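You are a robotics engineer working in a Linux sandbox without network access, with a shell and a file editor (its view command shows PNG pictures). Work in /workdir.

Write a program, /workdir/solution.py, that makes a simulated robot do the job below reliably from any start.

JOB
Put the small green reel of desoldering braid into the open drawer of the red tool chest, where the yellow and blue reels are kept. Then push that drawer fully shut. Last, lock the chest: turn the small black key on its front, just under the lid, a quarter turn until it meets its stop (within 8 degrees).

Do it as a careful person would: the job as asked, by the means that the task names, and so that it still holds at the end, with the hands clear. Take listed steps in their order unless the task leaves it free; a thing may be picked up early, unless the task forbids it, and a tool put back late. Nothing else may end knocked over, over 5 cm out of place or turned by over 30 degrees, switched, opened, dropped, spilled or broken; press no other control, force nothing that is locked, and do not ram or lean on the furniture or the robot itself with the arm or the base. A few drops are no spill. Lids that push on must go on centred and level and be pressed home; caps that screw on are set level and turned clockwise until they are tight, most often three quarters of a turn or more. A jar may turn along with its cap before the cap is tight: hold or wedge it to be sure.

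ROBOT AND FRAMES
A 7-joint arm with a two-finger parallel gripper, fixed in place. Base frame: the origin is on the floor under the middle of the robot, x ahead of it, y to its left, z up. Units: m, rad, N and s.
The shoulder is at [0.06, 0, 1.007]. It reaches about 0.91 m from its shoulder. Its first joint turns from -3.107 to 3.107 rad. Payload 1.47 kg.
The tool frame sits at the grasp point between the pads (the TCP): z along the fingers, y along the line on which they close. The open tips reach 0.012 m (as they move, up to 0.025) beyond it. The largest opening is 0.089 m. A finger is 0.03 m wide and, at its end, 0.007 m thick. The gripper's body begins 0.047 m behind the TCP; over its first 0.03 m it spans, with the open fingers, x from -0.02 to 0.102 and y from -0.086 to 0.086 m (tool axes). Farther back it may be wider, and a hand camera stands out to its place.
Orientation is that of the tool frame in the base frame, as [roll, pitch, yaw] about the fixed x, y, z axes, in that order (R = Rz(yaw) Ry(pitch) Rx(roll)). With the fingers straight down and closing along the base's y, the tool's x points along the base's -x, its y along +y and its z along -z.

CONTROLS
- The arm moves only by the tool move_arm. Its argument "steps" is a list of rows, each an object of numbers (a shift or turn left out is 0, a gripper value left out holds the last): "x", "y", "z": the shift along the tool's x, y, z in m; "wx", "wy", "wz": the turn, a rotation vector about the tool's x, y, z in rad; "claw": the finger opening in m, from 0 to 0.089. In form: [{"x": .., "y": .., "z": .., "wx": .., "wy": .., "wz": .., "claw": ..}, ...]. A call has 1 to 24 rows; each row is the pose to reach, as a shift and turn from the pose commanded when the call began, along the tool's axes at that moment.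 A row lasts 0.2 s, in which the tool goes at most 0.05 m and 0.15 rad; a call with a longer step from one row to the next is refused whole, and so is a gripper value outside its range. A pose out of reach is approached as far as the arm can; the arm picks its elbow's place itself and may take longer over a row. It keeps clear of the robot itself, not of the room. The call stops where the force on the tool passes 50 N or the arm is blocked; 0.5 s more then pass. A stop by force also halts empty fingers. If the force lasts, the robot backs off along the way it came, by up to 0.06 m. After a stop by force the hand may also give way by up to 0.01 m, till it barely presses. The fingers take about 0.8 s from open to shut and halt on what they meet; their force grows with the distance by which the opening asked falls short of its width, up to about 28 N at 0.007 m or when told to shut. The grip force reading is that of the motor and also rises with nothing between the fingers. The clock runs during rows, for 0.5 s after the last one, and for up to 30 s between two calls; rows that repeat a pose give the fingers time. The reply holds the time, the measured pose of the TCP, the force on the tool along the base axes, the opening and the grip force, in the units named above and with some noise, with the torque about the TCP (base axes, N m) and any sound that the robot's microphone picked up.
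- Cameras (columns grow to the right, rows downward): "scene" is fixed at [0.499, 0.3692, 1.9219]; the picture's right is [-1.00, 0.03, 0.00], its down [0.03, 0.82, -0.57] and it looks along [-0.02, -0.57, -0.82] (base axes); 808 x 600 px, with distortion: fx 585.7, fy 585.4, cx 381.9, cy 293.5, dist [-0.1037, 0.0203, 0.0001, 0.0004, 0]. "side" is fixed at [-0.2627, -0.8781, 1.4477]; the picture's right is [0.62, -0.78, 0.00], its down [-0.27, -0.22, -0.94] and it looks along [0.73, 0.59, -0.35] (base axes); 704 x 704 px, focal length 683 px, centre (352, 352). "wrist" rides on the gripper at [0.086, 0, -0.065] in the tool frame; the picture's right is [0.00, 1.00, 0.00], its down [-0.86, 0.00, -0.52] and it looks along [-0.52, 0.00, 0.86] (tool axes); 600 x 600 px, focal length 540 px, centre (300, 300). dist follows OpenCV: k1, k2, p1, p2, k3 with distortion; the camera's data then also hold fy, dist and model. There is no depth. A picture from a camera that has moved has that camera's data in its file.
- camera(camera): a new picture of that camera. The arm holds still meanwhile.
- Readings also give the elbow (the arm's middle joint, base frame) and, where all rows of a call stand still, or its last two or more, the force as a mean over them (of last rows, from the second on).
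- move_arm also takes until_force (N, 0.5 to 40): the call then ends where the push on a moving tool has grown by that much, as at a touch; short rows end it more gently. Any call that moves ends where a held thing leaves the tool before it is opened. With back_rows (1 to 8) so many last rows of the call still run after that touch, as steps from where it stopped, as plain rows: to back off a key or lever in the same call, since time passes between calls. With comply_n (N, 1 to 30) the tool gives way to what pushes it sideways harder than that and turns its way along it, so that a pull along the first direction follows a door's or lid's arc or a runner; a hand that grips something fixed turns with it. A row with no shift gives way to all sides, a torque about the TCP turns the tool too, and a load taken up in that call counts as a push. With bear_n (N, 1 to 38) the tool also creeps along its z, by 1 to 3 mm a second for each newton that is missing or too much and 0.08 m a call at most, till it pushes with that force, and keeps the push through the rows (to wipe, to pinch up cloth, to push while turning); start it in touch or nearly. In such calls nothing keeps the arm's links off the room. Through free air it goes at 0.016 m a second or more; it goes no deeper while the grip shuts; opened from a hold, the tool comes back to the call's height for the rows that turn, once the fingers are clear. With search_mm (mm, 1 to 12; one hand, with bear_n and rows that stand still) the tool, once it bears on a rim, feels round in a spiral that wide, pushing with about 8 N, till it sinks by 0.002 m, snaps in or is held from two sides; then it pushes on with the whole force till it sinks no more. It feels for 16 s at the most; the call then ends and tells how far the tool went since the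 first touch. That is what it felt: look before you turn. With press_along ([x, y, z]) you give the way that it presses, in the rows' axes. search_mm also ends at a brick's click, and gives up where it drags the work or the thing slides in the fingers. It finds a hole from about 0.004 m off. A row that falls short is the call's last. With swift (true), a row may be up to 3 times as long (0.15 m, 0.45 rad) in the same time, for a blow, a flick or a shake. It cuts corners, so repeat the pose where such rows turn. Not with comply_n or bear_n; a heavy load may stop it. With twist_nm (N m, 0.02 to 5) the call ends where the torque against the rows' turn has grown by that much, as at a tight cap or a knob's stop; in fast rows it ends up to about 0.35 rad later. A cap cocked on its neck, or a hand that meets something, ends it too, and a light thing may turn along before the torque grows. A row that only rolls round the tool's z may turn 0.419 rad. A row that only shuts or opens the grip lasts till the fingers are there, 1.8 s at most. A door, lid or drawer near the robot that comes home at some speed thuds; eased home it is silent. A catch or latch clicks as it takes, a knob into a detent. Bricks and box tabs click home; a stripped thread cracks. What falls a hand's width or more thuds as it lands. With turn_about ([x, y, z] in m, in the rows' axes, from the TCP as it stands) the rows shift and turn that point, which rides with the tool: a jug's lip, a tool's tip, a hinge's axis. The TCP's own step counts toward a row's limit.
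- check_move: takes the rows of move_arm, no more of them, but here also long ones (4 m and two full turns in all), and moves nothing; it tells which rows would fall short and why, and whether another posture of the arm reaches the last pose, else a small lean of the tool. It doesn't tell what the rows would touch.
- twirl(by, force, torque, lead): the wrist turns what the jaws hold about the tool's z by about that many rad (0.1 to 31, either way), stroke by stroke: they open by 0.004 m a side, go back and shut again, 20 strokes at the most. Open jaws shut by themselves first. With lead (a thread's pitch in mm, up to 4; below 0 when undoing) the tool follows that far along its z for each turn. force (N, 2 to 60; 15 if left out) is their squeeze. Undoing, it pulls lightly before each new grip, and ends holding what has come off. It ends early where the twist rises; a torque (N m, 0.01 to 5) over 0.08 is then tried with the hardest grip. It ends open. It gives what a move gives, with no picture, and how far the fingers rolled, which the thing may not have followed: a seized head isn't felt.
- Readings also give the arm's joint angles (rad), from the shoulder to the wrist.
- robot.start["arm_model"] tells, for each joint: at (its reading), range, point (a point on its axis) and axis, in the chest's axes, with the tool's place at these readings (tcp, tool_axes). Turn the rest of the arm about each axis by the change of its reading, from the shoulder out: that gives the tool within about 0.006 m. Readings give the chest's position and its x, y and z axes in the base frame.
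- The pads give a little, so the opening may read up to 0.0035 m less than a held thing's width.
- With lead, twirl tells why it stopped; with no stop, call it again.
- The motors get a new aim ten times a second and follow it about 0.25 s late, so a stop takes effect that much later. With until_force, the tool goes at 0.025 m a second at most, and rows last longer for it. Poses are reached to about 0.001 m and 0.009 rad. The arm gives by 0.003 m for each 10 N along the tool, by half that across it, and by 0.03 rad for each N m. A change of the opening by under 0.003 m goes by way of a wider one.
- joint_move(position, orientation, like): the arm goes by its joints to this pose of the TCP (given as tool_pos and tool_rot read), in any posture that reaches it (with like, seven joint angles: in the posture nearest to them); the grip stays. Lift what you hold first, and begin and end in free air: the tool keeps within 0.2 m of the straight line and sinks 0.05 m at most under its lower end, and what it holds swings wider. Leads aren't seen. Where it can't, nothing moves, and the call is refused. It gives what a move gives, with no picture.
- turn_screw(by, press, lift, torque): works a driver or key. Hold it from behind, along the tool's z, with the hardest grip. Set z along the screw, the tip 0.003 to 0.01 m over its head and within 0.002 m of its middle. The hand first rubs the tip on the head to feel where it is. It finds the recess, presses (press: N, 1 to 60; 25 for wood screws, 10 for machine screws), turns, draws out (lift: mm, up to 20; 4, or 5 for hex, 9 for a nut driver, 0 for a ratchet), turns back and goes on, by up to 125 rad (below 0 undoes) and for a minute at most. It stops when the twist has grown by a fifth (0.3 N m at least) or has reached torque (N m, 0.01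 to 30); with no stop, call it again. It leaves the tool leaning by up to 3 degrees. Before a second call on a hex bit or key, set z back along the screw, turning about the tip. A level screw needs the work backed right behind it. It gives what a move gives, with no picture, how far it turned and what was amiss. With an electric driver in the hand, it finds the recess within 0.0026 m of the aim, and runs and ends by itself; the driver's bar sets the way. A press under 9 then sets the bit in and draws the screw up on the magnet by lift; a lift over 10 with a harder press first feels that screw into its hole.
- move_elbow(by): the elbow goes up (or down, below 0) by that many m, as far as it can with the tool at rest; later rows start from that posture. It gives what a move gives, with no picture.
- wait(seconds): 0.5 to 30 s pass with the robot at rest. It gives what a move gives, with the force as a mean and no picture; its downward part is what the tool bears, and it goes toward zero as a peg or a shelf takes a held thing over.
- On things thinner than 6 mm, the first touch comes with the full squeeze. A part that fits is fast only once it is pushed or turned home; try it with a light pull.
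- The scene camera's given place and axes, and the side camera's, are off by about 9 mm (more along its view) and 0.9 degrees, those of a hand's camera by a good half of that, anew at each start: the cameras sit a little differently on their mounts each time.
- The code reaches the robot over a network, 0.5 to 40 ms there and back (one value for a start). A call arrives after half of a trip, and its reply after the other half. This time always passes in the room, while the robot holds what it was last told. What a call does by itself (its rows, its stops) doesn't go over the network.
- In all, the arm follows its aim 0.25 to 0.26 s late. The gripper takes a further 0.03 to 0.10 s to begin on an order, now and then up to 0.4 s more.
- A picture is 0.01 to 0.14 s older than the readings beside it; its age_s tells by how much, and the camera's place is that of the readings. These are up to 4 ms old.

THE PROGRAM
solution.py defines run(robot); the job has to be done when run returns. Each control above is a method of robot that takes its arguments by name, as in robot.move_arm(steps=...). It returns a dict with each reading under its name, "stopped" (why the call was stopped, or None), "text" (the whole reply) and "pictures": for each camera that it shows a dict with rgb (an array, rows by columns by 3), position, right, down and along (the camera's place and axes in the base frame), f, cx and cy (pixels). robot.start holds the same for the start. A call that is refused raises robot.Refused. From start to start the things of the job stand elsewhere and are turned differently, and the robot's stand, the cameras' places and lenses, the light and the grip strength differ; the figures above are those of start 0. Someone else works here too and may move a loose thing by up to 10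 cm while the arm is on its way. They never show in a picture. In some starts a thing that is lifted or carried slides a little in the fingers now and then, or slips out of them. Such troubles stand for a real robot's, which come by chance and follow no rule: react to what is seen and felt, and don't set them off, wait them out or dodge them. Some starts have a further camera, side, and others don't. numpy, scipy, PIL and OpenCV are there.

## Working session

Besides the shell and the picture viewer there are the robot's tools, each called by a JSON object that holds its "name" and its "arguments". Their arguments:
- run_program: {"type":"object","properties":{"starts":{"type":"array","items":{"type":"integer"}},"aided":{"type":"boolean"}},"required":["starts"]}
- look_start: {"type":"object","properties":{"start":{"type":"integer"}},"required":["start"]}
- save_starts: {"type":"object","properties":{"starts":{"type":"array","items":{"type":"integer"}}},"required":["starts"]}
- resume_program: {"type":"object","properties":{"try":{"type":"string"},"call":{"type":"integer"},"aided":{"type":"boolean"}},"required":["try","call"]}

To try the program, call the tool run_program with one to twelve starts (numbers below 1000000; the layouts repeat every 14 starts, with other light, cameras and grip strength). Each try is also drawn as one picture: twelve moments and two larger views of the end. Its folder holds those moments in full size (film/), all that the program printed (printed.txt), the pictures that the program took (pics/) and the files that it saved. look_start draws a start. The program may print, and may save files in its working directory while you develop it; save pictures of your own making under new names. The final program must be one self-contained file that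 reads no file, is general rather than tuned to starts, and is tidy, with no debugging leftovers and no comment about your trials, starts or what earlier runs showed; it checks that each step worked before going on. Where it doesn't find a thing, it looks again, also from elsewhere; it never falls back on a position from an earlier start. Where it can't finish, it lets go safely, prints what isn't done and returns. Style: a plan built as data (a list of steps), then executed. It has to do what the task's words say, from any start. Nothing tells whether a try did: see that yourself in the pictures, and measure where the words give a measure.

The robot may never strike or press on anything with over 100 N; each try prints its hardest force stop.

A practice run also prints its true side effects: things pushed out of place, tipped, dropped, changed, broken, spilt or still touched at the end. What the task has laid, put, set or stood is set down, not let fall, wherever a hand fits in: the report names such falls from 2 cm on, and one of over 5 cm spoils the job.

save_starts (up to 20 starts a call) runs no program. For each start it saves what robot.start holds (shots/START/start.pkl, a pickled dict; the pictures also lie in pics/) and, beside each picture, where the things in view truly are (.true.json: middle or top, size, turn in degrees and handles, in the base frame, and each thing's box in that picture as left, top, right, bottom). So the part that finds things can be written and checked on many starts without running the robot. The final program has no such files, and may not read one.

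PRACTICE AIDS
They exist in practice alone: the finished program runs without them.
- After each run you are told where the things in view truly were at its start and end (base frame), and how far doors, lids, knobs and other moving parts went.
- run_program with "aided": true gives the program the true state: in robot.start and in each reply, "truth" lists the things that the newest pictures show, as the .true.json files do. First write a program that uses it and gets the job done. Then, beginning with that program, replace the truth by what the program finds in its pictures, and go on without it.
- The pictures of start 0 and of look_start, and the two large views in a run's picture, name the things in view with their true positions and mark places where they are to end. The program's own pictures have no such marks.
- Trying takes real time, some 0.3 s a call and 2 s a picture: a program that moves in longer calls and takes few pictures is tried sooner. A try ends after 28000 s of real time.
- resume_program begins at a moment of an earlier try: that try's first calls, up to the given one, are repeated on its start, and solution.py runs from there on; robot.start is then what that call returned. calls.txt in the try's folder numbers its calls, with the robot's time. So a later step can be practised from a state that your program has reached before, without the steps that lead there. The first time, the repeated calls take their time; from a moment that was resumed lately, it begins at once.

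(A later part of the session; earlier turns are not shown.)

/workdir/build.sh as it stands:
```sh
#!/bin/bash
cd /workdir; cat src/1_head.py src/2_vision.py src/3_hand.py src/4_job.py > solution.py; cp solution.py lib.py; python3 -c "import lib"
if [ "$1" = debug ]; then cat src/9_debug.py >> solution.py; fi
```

{"name": "run_program", "arguments": {"starts": [8,0,4,7,12,3]}}

```text
start 8: the program ran to its end; ended at 150 s after 155 calls; force stops 0; side effects: none; picture: runs/056_start8/film.png
truly, at the start (base frame, m): desoldering braid middle [-0.01, -0.791, 0.905], turned -139.0 degrees; inside of the tool chest braid drawer top [0.564, -0.497, 1.114], turned -135.0 degrees; tool chest braid drawer middle [0.544, -0.477, 1.122], slid to 0.15 (shut 0.0, open 0.212); tool chest lock key middle [0.523, -0.527, 1.231], turned to 0.0 degrees (shut 0.0, open 90.0); desoldering braid middle [0.531, -0.464, 1.119], turned -125.0 degrees
truly, at the end (base frame, m): desoldering braid middle [0.562, -0.602, 1.119], turned -103.0 degrees; tool chest braid drawer middle [0.65, -0.583, 1.122], slid to -0.0 (shut 0.0, open 0.212); tool chest lock key middle [0.523, -0.527, 1.231], turned to 90.0 degrees (shut 0.0, open 90.0); tweezers middle [0.638, -0.564, 1.168], turned -136.0 degrees; tool chest tweezers drawer middle [0.65, -0.583, 1.171], slid to 0.0 (shut 0.0, open 0.212); desoldering braid middle [0.637, -0.57, 1.119], turned -125.0 degrees; tool chest lid middle [0.574, -0.705, 1.29], turned to -0.0 degrees (shut 0.0, open 95.0); precision screwdriver middle [0.522, -0.653, 1.065], turned -134.0 degrees; desoldering braid middle [0.693, -0.51, 1.119], turned -141.0 degrees; tool chest drivers drawer middle [0.549, -0.68, 1.067],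 slid to 0.0 (shut 0.0, open 0.212); tool chest flux drawer middle [0.452, -0.782, 1.171], slid to 0.0 (shut 0.0, open 0.212); desoldering braid middle [0.707, -0.635, 1.119], turned -129.0 degrees; tool chest stubs drawer middle [0.452, -0.782, 1.122], slid to 0.0 (shut 0.0, open 0.212); tool chest boards drawer middle [0.549, -0.68, 1.006], slid to 0.0 (shut 0.0, open 0.212); desoldering braid middle [0.766, -0.576, 1.119], turned -136.0 degrees; flux pen middle [0.54, -0.286, 0.908], turned -55.0 degrees
truly, parts that move: tool chest braid drawer slides from 0 (shut) to 212 (open) mm: 150 at the start, -0 to 150 on the way, -0 at the end; tool chest lock key turns from 0 (shut) to 90 (open) degrees: 0 at the start, 0 to 90 on the way, 90 at the end; tool chest tweezers drawer slides from 0 (shut) to 212 (open) mm: 0 at the start, 0 to 0 on the way, 0 at the end; tool chest lid turns from 0 (shut) to 95 (open) degrees: -0 at the start, -0 to -0 on the way, -0 at the end; tool chest drivers drawer slides from 0 (shut) to 212 (open) mm: 0 at the start, 0 to 0 on the way, 0 at the end; tool chest flux drawer slides from 0 (shut) to 212 (open) mm: 0 at the start, 0 to 0 on the way, 0 at the end; tool chest stubs drawer slides from 0 (shut) to 212 (open) mm: 0 at the start, 0 to 0 on the way, 0 at the end; tool chest boards drawer slides from 0 (shut) to 212 (open) mm: 0 at the start, 0 to 0 on the way, 0 at the end
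The chest's lock is at [ 0.535 -0.54   1.231] m; its drawer is open by 0.150 m.
Could not find the green reel: the green reel is nowhere in sight.
The green reel lies at [-0.011 -0.792  0.906] m, label up.
The green reel lies in the drawer.
The drawer is shut.
The key stands at its stop, turned by 90 degrees.
Done: the reel is in the drawer, the drawer is shut and the chest is locked.

start 0: the program ran to its end; ended at 168 s after 144 calls; force stops 0; side effects: none; picture: runs/056_start0/film.png
truly, at the start (base frame, m): desoldering braid middle [0.393, -0.708, 0.905], turned -6.0 degrees; inside of the tool chest braid drawer top [0.651, 0.047, 1.114], turned -90.0 degrees; tool chest braid drawer middle [0.622, 0.047, 1.122], slid to 0.15 (shut 0.0, open 0.212); tool chest lock key middle [0.643, -0.003, 1.231], turned to 0.0 degrees (shut 0.0, open 90.0); desoldering braid middle [0.6, 0.13, 1.119], turned -96.0 degrees; desoldering braid middle [0.604, 0.047, 1.119], turned -80.0 degrees
truly, at the end (base frame, m): desoldering braid middle [0.725, -0.027, 1.119], turned 29.0 degrees; tool chest braid drawer middle [0.772, 0.047, 1.122], slid to -0.0 (shut 0.0, open 0.212); tool chest lock key middle [0.643, -0.003, 1.231], turned to 90.0 degrees (shut 0.0, open 90.0); tool chest tweezers drawer middle [0.772, 0.047, 1.171], slid to 0.0 (shut 0.0, open 0.212); desoldering braid middle [0.754, 0.047, 1.119], turned -80.0 degrees; tool chest lid middle [0.804, -0.093, 1.29], turned to -0.0 degrees (shut 0.0, open 95.0); tweezers middle [0.796, 0.044, 1.168], turned -86.0 degrees; desoldering braid middle [0.75, 0.13, 1.119], turned -96.0 degrees; tool chest drivers drawer middle [0.769, -0.093, 1.067], slid to 0.0 (shut 0.0, open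 0.212); flux pen middle [0.769, -0.234, 1.171], turned -88.0 degrees; tool chest flux drawer middle [0.772, -0.234, 1.171], slid to 0.0 (shut 0.0, open 0.212); desoldering braid middle [0.849, 0.051, 1.119], turned -84.0 degrees; tool chest stubs drawer middle [0.772, -0.234, 1.122], slid to 0.0 (shut 0.0, open 0.212); tool chest boards drawer middle [0.769, -0.093, 1.006], slid to 0.0 (shut 0.0, open 0.212); desoldering braid middle [0.849, 0.135, 1.119], turned -91.0 degrees; flux pen middle [0.484, 0.179, 0.908], turned -10.0 degrees
truly, parts that move: tool chest braid drawer slides from 0 (shut) to 212 (open) mm: 150 at the start, -0 to 150 on the way, -0 at the end; tool chest lock key turns from 0 (shut) to 90 (open) degrees: 0 at the start, 0 to 90 on the way, 90 at the end; tool chest lid turns from 0 (shut) to 95 (open) degrees: -0 at the start, -0 to -0 on the way, -0 at the end; tool chest tweezers drawer slides from 0 (shut) to 212 (open) mm: 0 at the start, 0 to 0 on the way, 0 at the end; tool chest flux drawer slides from 0 (shut) to 212 (open) mm: 0 at the start, 0 to 0 on the way, 0 at the end; tool chest drivers drawer slides from 0 (shut) to 212 (open) mm: 0 at the start, 0 to 0 on the way, 0 at the end; tool chest stubs drawer slides from 0 (shut) to 212 (open) mm: 0 at the start, 0 to 0 on the way, 0 at the end; tool chest boards drawer slides from 0 (shut) to 212 (open) mm: 0 at the start, 0 to 0 on the way, 0 at the end
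The chest's lock is at [ 0.661 -0.002  1.231] m; its drawer is open by 0.150 m.
Could not find the green reel: the green reel is nowhere in sight.
The green reel lies at [ 0.394 -0.707  0.905] m, label up.
The green reel lies in the drawer.
The drawer is shut.
The key stands at its stop, turned by 90 degrees.
Done: the reel is in the drawer, the drawer is shut and the chest is locked.

start 4: the program ran to its end; ended at 161 s after 136 calls; force stops 0; side effects: none; picture: runs/056_start4/film.png
truly, at the start (base frame, m): desoldering braid middle [0.808, -0.198, 0.905], turned 75.0 degrees; inside of the tool chest braid drawer top [0.462, 0.529, 1.114], turned -45.0 degrees; tool chest braid drawer middle [0.441, 0.509, 1.122], slid to 0.15 (shut 0.0, open 0.212); tool chest lock key middle [0.492, 0.488, 1.231], turned to 0.0 degrees (shut 0.0, open 90.0)
truly, at the end (base frame, m): desoldering braid middle [0.567, 0.528, 1.119], turned 75.0 degrees; tool chest braid drawer middle [0.547, 0.615, 1.122], slid to -0.0 (shut 0.0, open 0.212); tool chest lock key middle [0.492, 0.488, 1.231], turned to 90.0 degrees (shut 0.0, open 90.0); tool chest tweezers drawer middle [0.547, 0.615, 1.171], slid to 0.0 (shut 0.0, open 0.212); desoldering braid middle [0.535, 0.602, 1.119], turned -35.0 degrees; tool chest lid middle [0.669, 0.538, 1.29], turned to -0.0 degrees (shut 0.0, open 95.0); tweezers middle [0.567, 0.629, 1.168], turned -41.0 degrees; precision screwdriver middle [0.617, 0.487, 1.065], turned -44.0 degrees; desoldering braid middle [0.474, 0.658, 1.119], turned -51.0 degrees; tool chest drivers drawer middle [0.645, 0.514, 1.067], slid to 0.0 (shut 0.0, open 0.212); flux pen middle [0.744, 0.414, 1.171], turned -43.0 degrees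; tool chest flux drawer middle [0.746, 0.416, 1.171], slid to 0.0 (shut 0.0, open 0.212); desoldering braid middle [0.6, 0.672, 1.119], turned -39.0 degrees; tool chest stubs drawer middle [0.746, 0.416, 1.122], slid to 0.0 (shut 0.0, open 0.212); tool chest boards drawer middle [0.645, 0.514, 1.006], slid to 0.0 (shut 0.0, open 0.212); desoldering braid middle [0.54, 0.731, 1.119], turned -46.0 degrees
truly, parts that move: tool chest braid drawer slides from 0 (shut) to 212 (open) mm: 150 at the start, -0 to 150 on the way, -0 at the end; tool chest lock key turns from 0 (shut) to 90 (open) degrees: 0 at the start, 0 to 90 on the way, 90 at the end; tool chest tweezers drawer slides from 0 (shut) to 212 (open) mm: 0 at the start, 0 to 0 on the way, 0 at the end; tool chest lid turns from 0 (shut) to 95 (open) degrees: -0 at the start, -0 to -0 on the way, -0 at the end; tool chest drivers drawer slides from 0 (shut) to 212 (open) mm: 0 at the start, 0 to 0 on the way, 0 at the end; tool chest flux drawer slides from 0 (shut) to 212 (open) mm: 0 at the start, 0 to 0 on the way, 0 at the end; tool chest boards drawer slides from 0 (shut) to 212 (open) mm: 0 at the start, 0 to 0 on the way, 0 at the end; tool chest stubs drawer slides from 0 (shut) to 212 (open) mm: 0 at the start, 0 to 0 on the way, 0 at the end
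The chest's lock is at [0.502 0.499 1.231] m; its drawer is open by 0.150 m.
Could not find the green reel: the green reel is nowhere in sight.
The green reel lies at [ 0.807 -0.199  0.906] m, label up.
The green reel lies in the drawer.
The drawer is shut.
The key stands at its stop, turned by 90 degrees.
Done: the reel is in the drawer, the drawer is shut and the chest is locked.

start 7: the program ran to its end; ended at 150 s after 138 calls; force stops 0; side effects: none; picture: runs/056_start7/film.png
truly, at the start (base frame, m): desoldering braid middle [0.512, -0.417, 0.905], turned -130.0 degrees; inside of the tool chest braid drawer top [0.751, 0.097, 1.114], turned -90.0 degrees; tool chest braid drawer middle [0.722, 0.097, 1.122], slid to 0.15 (shut 0.0, open 0.212); tool chest lock key middle [0.743, 0.047, 1.231], turned to 0.0 degrees (shut 0.0, open 90.0); desoldering braid middle [0.701, 0.179, 1.119], turned -96.0 degrees; desoldering braid middle [0.704, 0.097, 1.119], turned -80.0 degrees
truly, at the end (base frame, m): desoldering braid middle [0.825, 0.022, 1.119], turned -102.0 degrees; tool chest braid drawer middle [0.872, 0.097, 1.122], slid to -0.0 (shut 0.0, open 0.212); tool chest lock key middle [0.743, 0.047, 1.231], turned to 90.0 degrees (shut 0.0, open 90.0); tool chest tweezers drawer middle [0.872, 0.097, 1.171], slid to 0.0 (shut 0.0, open 0.212); desoldering braid middle [0.854, 0.097, 1.119], turned -80.0 degrees; tool chest lid middle [0.904, -0.043, 1.29], turned to -0.0 degrees (shut 0.0, open 95.0); precision screwdriver middle [0.831, -0.042, 1.065], turned -89.0 degrees; desoldering braid middle [0.85, 0.179, 1.119], turned -96.0 degrees; tool chest drivers drawer middle [0.869, -0.043, 1.067], slid to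 0.0 (shut 0.0, open 0.212); tool chest flux drawer middle [0.872, -0.184, 1.171], slid to 0.0 (shut 0.0, open 0.212); desoldering braid middle [0.949, 0.1, 1.119], turned -84.0 degrees; tool chest stubs drawer middle [0.872, -0.184, 1.122], slid to 0.0 (shut 0.0, open 0.212); tool chest boards drawer middle [0.869, -0.043, 1.006], slid to 0.0 (shut 0.0, open 0.212); flux pen middle [0.584, 0.229, 0.908], turned -10.0 degrees; tool chest spools drawer middle [0.868, -0.043, 0.941], slid to 0.0 (shut 0.0, open 0.212); brass standoff middle [0.7, 0.24, 0.913], turned -90.0 degrees
truly, parts that move: tool chest braid drawer slides from 0 (shut) to 212 (open) mm: 150 at the start, -0 to 150 on the way, -0 at the end; tool chest lock key turns from 0 (shut) to 90 (open) degrees: 0 at the start, 0 to 90 on the way, 90 at the end; tool chest tweezers drawer slides from 0 (shut) to 212 (open) mm: 0 at the start, 0 to 0 on the way, 0 at the end; tool chest lid turns from 0 (shut) to 95 (open) degrees: -0 at the start, -0 to -0 on the way, -0 at the end; tool chest drivers drawer slides from 0 (shut) to 212 (open) mm: 0 at the start, 0 to 0 on the way, 0 at the end; tool chest flux drawer slides from 0 (shut) to 212 (open) mm: 0 at the start, 0 to 0 on the way, 0 at the end; tool chest boards drawer slides from 0 (shut) to 212 (open) mm: 0 at the start, 0 to 0 on the way, 0 at the end; tool chest stubs drawer slides from 0 (shut) to 212 (open) mm: 0 at the start, 0 to 0 on the way, 0 at the end
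The chest's lock is at [0.76  0.047 1.231] m; its drawer is open by 0.150 m.
Could not find the green reel: the green reel is nowhere in sight.
The green reel lies at [ 0.512 -0.418  0.905] m, label up.
The green reel lies in the drawer.
The drawer is shut.
The key stands at its stop, turned by 90 degrees.
Done: the reel is in the drawer, the drawer is shut and the chest is locked.

start 12: the program ran to its end; ended at 152 s after 138 calls; force stops 0; side effects: none; picture: runs/056_start12/film.png
truly, at the start (base frame, m): desoldering braid middle [0.733, -0.245, 0.905], turned -55.0 degrees; inside of the tool chest braid drawer top [0.462, 0.388, 1.114], turned -45.0 degrees; tool chest braid drawer middle [0.441, 0.367, 1.122], slid to 0.15 (shut 0.0, open 0.212); tool chest lock key middle [0.492, 0.347, 1.231], turned to 0.0 degrees (shut 0.0, open 90.0); desoldering braid middle [0.429, 0.355, 1.119], turned -35.0 degrees; desoldering braid middle [0.368, 0.41, 1.119], turned -51.0 degrees
truly, at the end (base frame, m): desoldering braid middle [0.567, 0.387, 1.119], turned -5.0 degrees; inside of the tool chest braid drawer top [0.568, 0.494, 1.114], turned -45.0 degrees; tool chest braid drawer middle [0.547, 0.474, 1.122], slid to -0.0 (shut 0.0, open 0.212); tool chest lock key middle [0.492, 0.347, 1.231], turned to 90.0 degrees (shut 0.0, open 90.0); tool chest tweezers drawer middle [0.547, 0.474, 1.171], slid to 0.0 (shut 0.0, open 0.212); desoldering braid middle [0.535, 0.461, 1.119], turned -35.0 degrees; tool chest lid middle [0.669, 0.397, 1.29], turned to -0.0 degrees (shut 0.0, open 95.0); tweezers middle [0.567, 0.488, 1.168], turned -41.0 degrees; precision screwdriver middle [0.617, 0.346, 1.065], turned -44.0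 degrees; desoldering braid middle [0.474, 0.516, 1.119], turned -51.0 degrees; tool chest drivers drawer middle [0.645, 0.372, 1.067], slid to 0.0 (shut 0.0, open 0.212); flux pen middle [0.744, 0.273, 1.171], turned -43.0 degrees; tool chest flux drawer middle [0.746, 0.275, 1.171], slid to 0.0 (shut 0.0, open 0.212); precision screwdriver middle [0.669, 0.393, 1.065], turned -46.0 degrees; cable stub middle [0.722, 0.337, 1.117], turned -43.0 degrees; desoldering braid middle [0.6, 0.53, 1.119], turned -39.0 degrees
truly, parts that move: tool chest braid drawer slides from 0 (shut) to 212 (open) mm: 150 at the start, -0 to 150 on the way, -0 at the end; tool chest lock key turns from 0 (shut) to 90 (open) degrees: 0 at the start, 0 to 90 on the way, 90 at the end; tool chest tweezers drawer slides from 0 (shut) to 212 (open) mm: 0 at the start, 0 to 0 on the way, 0 at the end; tool chest lid turns from 0 (shut) to 95 (open) degrees: -0 at the start, -0 to -0 on the way, -0 at the end; tool chest drivers drawer slides from 0 (shut) to 212 (open) mm: 0 at the start, 0 to 0 on the way, 0 at the end; tool chest flux drawer slides from 0 (shut) to 212 (open) mm: 0 at the start, 0 to 0 on the way, 0 at the end; tool chest stubs drawer slides from 0 (shut) to 212 (open) mm: 0 at the start, 0 to 0 on the way, 0 at the end; tool chest boards drawer slides from 0 (shut) to 212 (open) mm: 0 at the start, 0 to 0 on the way, 0 at the end
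The chest's lock is at [0.504 0.359 1.232] m; its drawer is open by 0.151 m.
Could not find the green reel: the green reel is nowhere in sight.
The green reel lies at [ 0.734 -0.244  0.906] m, label up.
The green reel lies in the drawer.
The drawer is shut.
The key stands at its stop, turned by 90 degrees.
Done: the reel is in the drawer, the drawer is shut and the chest is locked.

start 3: the program ran to its end; ended at 212 s after 202 calls; force stops 0; side effects: none; picture: runs/056_start3/film.png
truly, at the start (base frame, m): desoldering braid middle [-0.001, -0.752, 0.905], turned -60.0 degrees; inside of the tool chest braid drawer top [0.529, -0.462, 1.114], turned -135.0 degrees; tool chest braid drawer middle [0.509, -0.441, 1.122], slid to 0.15 (shut 0.0, open 0.212); tool chest lock key middle [0.488, -0.492, 1.231], turned to 0.0 degrees (shut 0.0, open 90.0); desoldering braid middle [0.552, -0.368, 1.119], turned -141.0 degrees; desoldering braid middle [0.496, -0.429, 1.119], turned -125.0 degrees
truly, at the end (base frame, m): desoldering braid middle [0.528, -0.568, 1.119], turned 17.0 degrees; tool chest braid drawer middle [0.615, -0.547, 1.122], slid to -0.0 (shut 0.0, open 0.212); tool chest lock key middle [0.488, -0.492, 1.231], turned to 90.0 degrees (shut 0.0, open 90.0); tool chest tweezers drawer middle [0.615, -0.547, 1.171], slid to 0.0 (shut 0.0, open 0.212); desoldering braid middle [0.602, -0.535, 1.119], turned -125.0 degrees; tool chest lid middle [0.538, -0.669, 1.29], turned to -0.0 degrees (shut 0.0, open 95.0); precision screwdriver middle [0.487, -0.617, 1.065], turned -134.0 degrees; desoldering braid middle [0.658, -0.474, 1.119], turned -141.0 degrees; tool chest drivers drawer middle [0.514, -0.645,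 1.067], slid to 0.0 (shut 0.0, open 0.212); tool chest flux drawer middle [0.416, -0.746, 1.171], slid to 0.0 (shut 0.0, open 0.212); tool chest stubs drawer middle [0.416, -0.746, 1.122], slid to 0.0 (shut 0.0, open 0.212); tool chest boards drawer middle [0.513, -0.645, 1.006], slid to 0.0 (shut 0.0, open 0.212); flux pen middle [0.504, -0.251, 0.908], turned -55.0 degrees; brass standoff middle [0.594, -0.325, 0.913], turned -135.0 degrees; tool chest spools drawer middle [0.513, -0.644, 0.941], slid to 0.0 (shut 0.0, open 0.212)
truly, parts that move: tool chest braid drawer slides from 0 (shut) to 212 (open) mm: 150 at the start, -0 to 150 on the way, -0 at the end; tool chest lock key turns from 0 (shut) to 90 (open) degrees: 0 at the start, 0 to 90 on the way, 90 at the end; tool chest tweezers drawer slides from 0 (shut) to 212 (open) mm: 0 at the start, 0 to 0 on the way, 0 at the end; tool chest lid turns from 0 (shut) to 95 (open) degrees: -0 at the start, -0 to -0 on the way, -0 at the end; tool chest drivers drawer slides from 0 (shut) to 212 (open) mm: 0 at the start, 0 to 0 on the way, 0 at the end; tool chest flux drawer slides from 0 (shut) to 212 (open) mm: 0 at the start, 0 to 0 on the way, 0 at the end; tool chest stubs drawer slides from 0 (shut) to 212 (open) mm: 0 at the start, 0 to 0 on the way, 0 at the end; tool chest boards drawer slides from 0 (shut) to 212 (open) mm: 0 at the start, 0 to 0 on the way, 0 at the end
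The chest's lock is at [ 0.501 -0.505  1.231] m; its drawer is open by 0.151 m.
Could not find the green reel: the green reel is nowhere in sight.
The green reel lies at [ 0.    -0.753  0.905] m, label up.
Could not carry the reel to the drawer: the reel slipped out of the fingers.
The green reel lies at [ 0.282 -0.536  0.905] m, label up.
Could not carry the reel to the drawer: the reel slipped out of the fingers.
The green reel lies at [ 0.257 -0.549  0.905] m, label up.
Could not carry the reel to the drawer: the reel slipped out of the fingers.
The green reel lies at [ 0.257 -0.55   0.905] m, label up.
The green reel lies in the drawer.
The drawer is shut.
The key stands at its stop, turned by 90 degrees.
Done: the reel is in the drawer, the drawer is shut and the chest is locked.
```

```bash
cd /workdir && for d in runs/056_*; do echo "== $d blocked=$(grep -c blocked $d/log.txt) short=$(grep -c TEXT $d/log.txt) untwists=$(grep -c joint_move $d/log.txt)"; done
```

```text
== runs/056_start0 blocked=0 short=0 untwists=2
== runs/056_start12 blocked=0 short=0 untwists=1
== runs/056_start3 blocked=0 short=0 untwists=1
== runs/056_start4 blocked=0 short=0 untwists=1
== runs/056_start7 blocked=0 short=0 untwists=1
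== runs/056_start8 blocked=0 short=0 untwists=1
```

```bash
cd /workdir && ./build.sh && cp solution.py final_candidate_5.py && md5sum solution.py && wc -l solution.py && awk 'length>100' solution.py; grep -n -i -E "harness|open\(|debug|truth|start [0-9]" solution.py; python3 -m pyflakes solution.py 2>/dev/null; diff final_candidate_4.py solution.py
```

```text
c438d1ff3c9c3f800860a4c78ce219bc  solution.py
1266 solution.py
467a468,484
> def find_standing_reels(view, chest):
>     """Green patches below the camera that are as long as a reel is wide, but narrow.
> 
>     Each is read as a reel that stands on its rim: (its middle, the level way across it).
>     """
>     for outline in coloured_outlines(view, "green"):
>         rays = view.rays(outline)
>         points = view.at_height(rays, chest.floor + REEL_RADIUS)
>         if not chest.over_drawer(points).all():
>             points = view.at_height(rays, chest.bench + REEL_RADIUS)
>         middle, sides, angle = cv2.minAreaRect(np.float32(points[:, :2]))
>         short, long = sorted(sides)
>         if rays[:, 2].max() < -0.8 and abs(long - 2 * REEL_RADIUS) < 0.006 and short < 0.7 * long:
>             across = heading(np.radians(angle + 90 * np.argmin(sides)))
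>             yield np.append(middle, points[0, 2]), across
> 
> 
673a691
>         self.across = None    # or stand on its rim; then this is the level way across it
676c694,695
<         self.tries_in_drawer = 0  # at getting hold of it again, after it fell in
---
>         self.nudge = heading(0.0)  # the way in which a standing reel was last nudged
>         self.tries_in_drawer = 0   # at getting hold of a reel again that fell in
720a740,748
>     def straighten_arm(self):
>         """Undoes the stretch or twist that far and low reaches leave in the arm."""
>         self.hand.unlock_elbow()
>         # With the fingers in line with the forearm, the wrist turns over in little room.
>         *in_line, bent = (aloft(bearing(self.chest.origin), 0.45, 0.45, tilt)
>                           for tilt in (95, 110, 78))
>         if self.hand.is_twisted() and self.travel(*in_line):
>             self.hand.untwist_to(bent)
> 
828a857,886
>     def note_lying_reel(self, view, reel):
>         if reel.misfit > (0.6 if self.chest.in_drawer(reel.centre) else 0.3):
>             return False
>         self.reel, self.across = reel.centre, None
>         self.clutter, self.label_up = clutter_around(view, self.reel), shows_label(view, self.reel)
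>         print(f"The green reel lies at {self.reel.round(3)} m, "
>               f"label {'up' if self.label_up else 'down'}.")
>         return True
> 
>     def note_standing_reel(self, view):
>         """Only close to where the reel has fallen is a narrow green patch taken for it."""
>         for middle, across in find_standing_reels(view, self.chest):
>             if self.reel is not None and np.linalg.norm((middle - self.reel)[:2]) < 0.25:
>                 self.reel, self.across, self.label_up = middle, across, False
>                 print(f"The green reel stands on its rim at {middle.round(3)} m.")
>                 return True
>         return False
> 
>     def finds_reel_near(self, place):
>         """Follows any green patch near a place until it is in full view."""
>         for _ in range(3):
>             view = self.look_down_at(place)
>             reels = self.green_reels(view, 1.5) if view else []
>             if not reels:
>                 break
>             if np.linalg.norm(reels[0].centre - place) < 0.06:
>                 return self.note_lying_reel(view, reels[0]) or self.note_standing_reel(view)
>             place = reels[0].centre
>         return False
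> 
830d887
<         """Looks at one place after another, following any green patch until it is in full view."""
834,848c891,893
<             for _ in range(3):
<                 view = self.look_down_at(place)
<                 reels = self.green_reels(view, 1.5) if view else []
<                 if not reels:
<                     break
<                 centred = np.linalg.norm(reels[0].centre - place) < 0.06
<                 place = reels[0].centre
<                 if centred and reels[0].misfit < (0.6 if self.chest.in_drawer(place) else 0.3):
<                     self.reel, self.clutter = place, clutter_around(view, place)
<                     self.label_up = shows_label(view, place)
<                     print(f"The green reel lies at {place.round(3)} m, "
<                           f"label {'up' if self.label_up else 'down'}.")
<                     return
<                 if centred:
<                     break
---
>             if self.finds_reel_near(place):
>                 return
>             self.straighten_arm()
938a984,1009
>     def reel_lies_flat(self):
>         return self.across is None
> 
>     def tip_reel_flat(self):
>         """Brushes the shut finger tips across the upper part of a reel that stands on its rim.
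> 
>         It leans and topples only toward its lean, so each nudge goes against the one before.
>         """
>         hand, aim = self.hand, self.reel + 0.008 * UP
>         hand.grip(0.0)
>         first = -np.copysign(1, self.across @ self.nudge) * self.across
>         for way, tilt in itertools.product((first, -first), (30, 45, 60)):
>             start, end = (grip_pose(aim + far * way, bearing(aim), tilt) for far in (-0.04, 0.015))
>             above = shifted(start, 0.04 * UP)
>             if (self.chest.clearance([start, end], 0.0).min() > LEAST_GAP
>                     and hand.reaches([above, start, end]) and self.travel(above)):
>                 break
>         else:
>             raise Setback("the reel stands where the hand cannot get at it")
>         self.nudge = way
>         if not hand.feel(start, force=2.5, step=0.003):
>             hand.feel(end, force=4, step=0.003)
>         hand.move(shifted(hand.pose, 0.04 * UP))
>         self.find_reel()
>         require(self.reel_lies_flat(), "the reel still stands on its rim")
> 
1139,1148c1210,1212
<         """Lets go, and undoes the stretch or twist that far and low reaches leave in the arm."""
<         if self.chest is None:
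<             return
<         self.let_go()
<         self.hand.unlock_elbow()
<         # With the fingers in line with the forearm, the wrist turns over in little room.
<         *in_line, bent = (aloft(bearing(self.chest.origin), 0.45, 0.45, tilt)
<                           for tilt in (95, 110, 78))
<         if self.hand.is_twisted() and self.travel(*in_line):
<             self.hand.untwist_to(bent)
---
>         if self.chest is not None:
>             self.let_go()
>             self.straighten_arm()
1160c1224,1225
<     Step("find the green reel", Job.find_reel, Job.find_reel, 3),
---
>     Step("find the green reel", Job.find_reel, Job.find_reel, 6),
>     Step("tip the reel off its rim", Job.tip_reel_flat, Job.find_reel, 6, Job.reel_lies_flat),
1163,1165c1228,1230
<     Step("pick up the reel", Job.pick_reel, Job.find_reel, 10, Job.reel_must_stay),
<     Step("carry the reel to the drawer", Job.carry_reel, Job.find_reel, 8, Job.reel_must_stay),
<     Step("set the reel down there", Job.set_reel_down, Job.find_reel, 5, Job.reel_must_stay),
---
>     Step("pick up the reel", Job.pick_reel, Job.find_reel, 15, Job.reel_must_stay),
>     Step("carry the reel to the drawer", Job.carry_reel, Job.find_reel, 15, Job.reel_must_stay),
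>     Step("set the reel down there", Job.set_reel_down, Job.find_reel, 8, Job.reel_must_stay),
```

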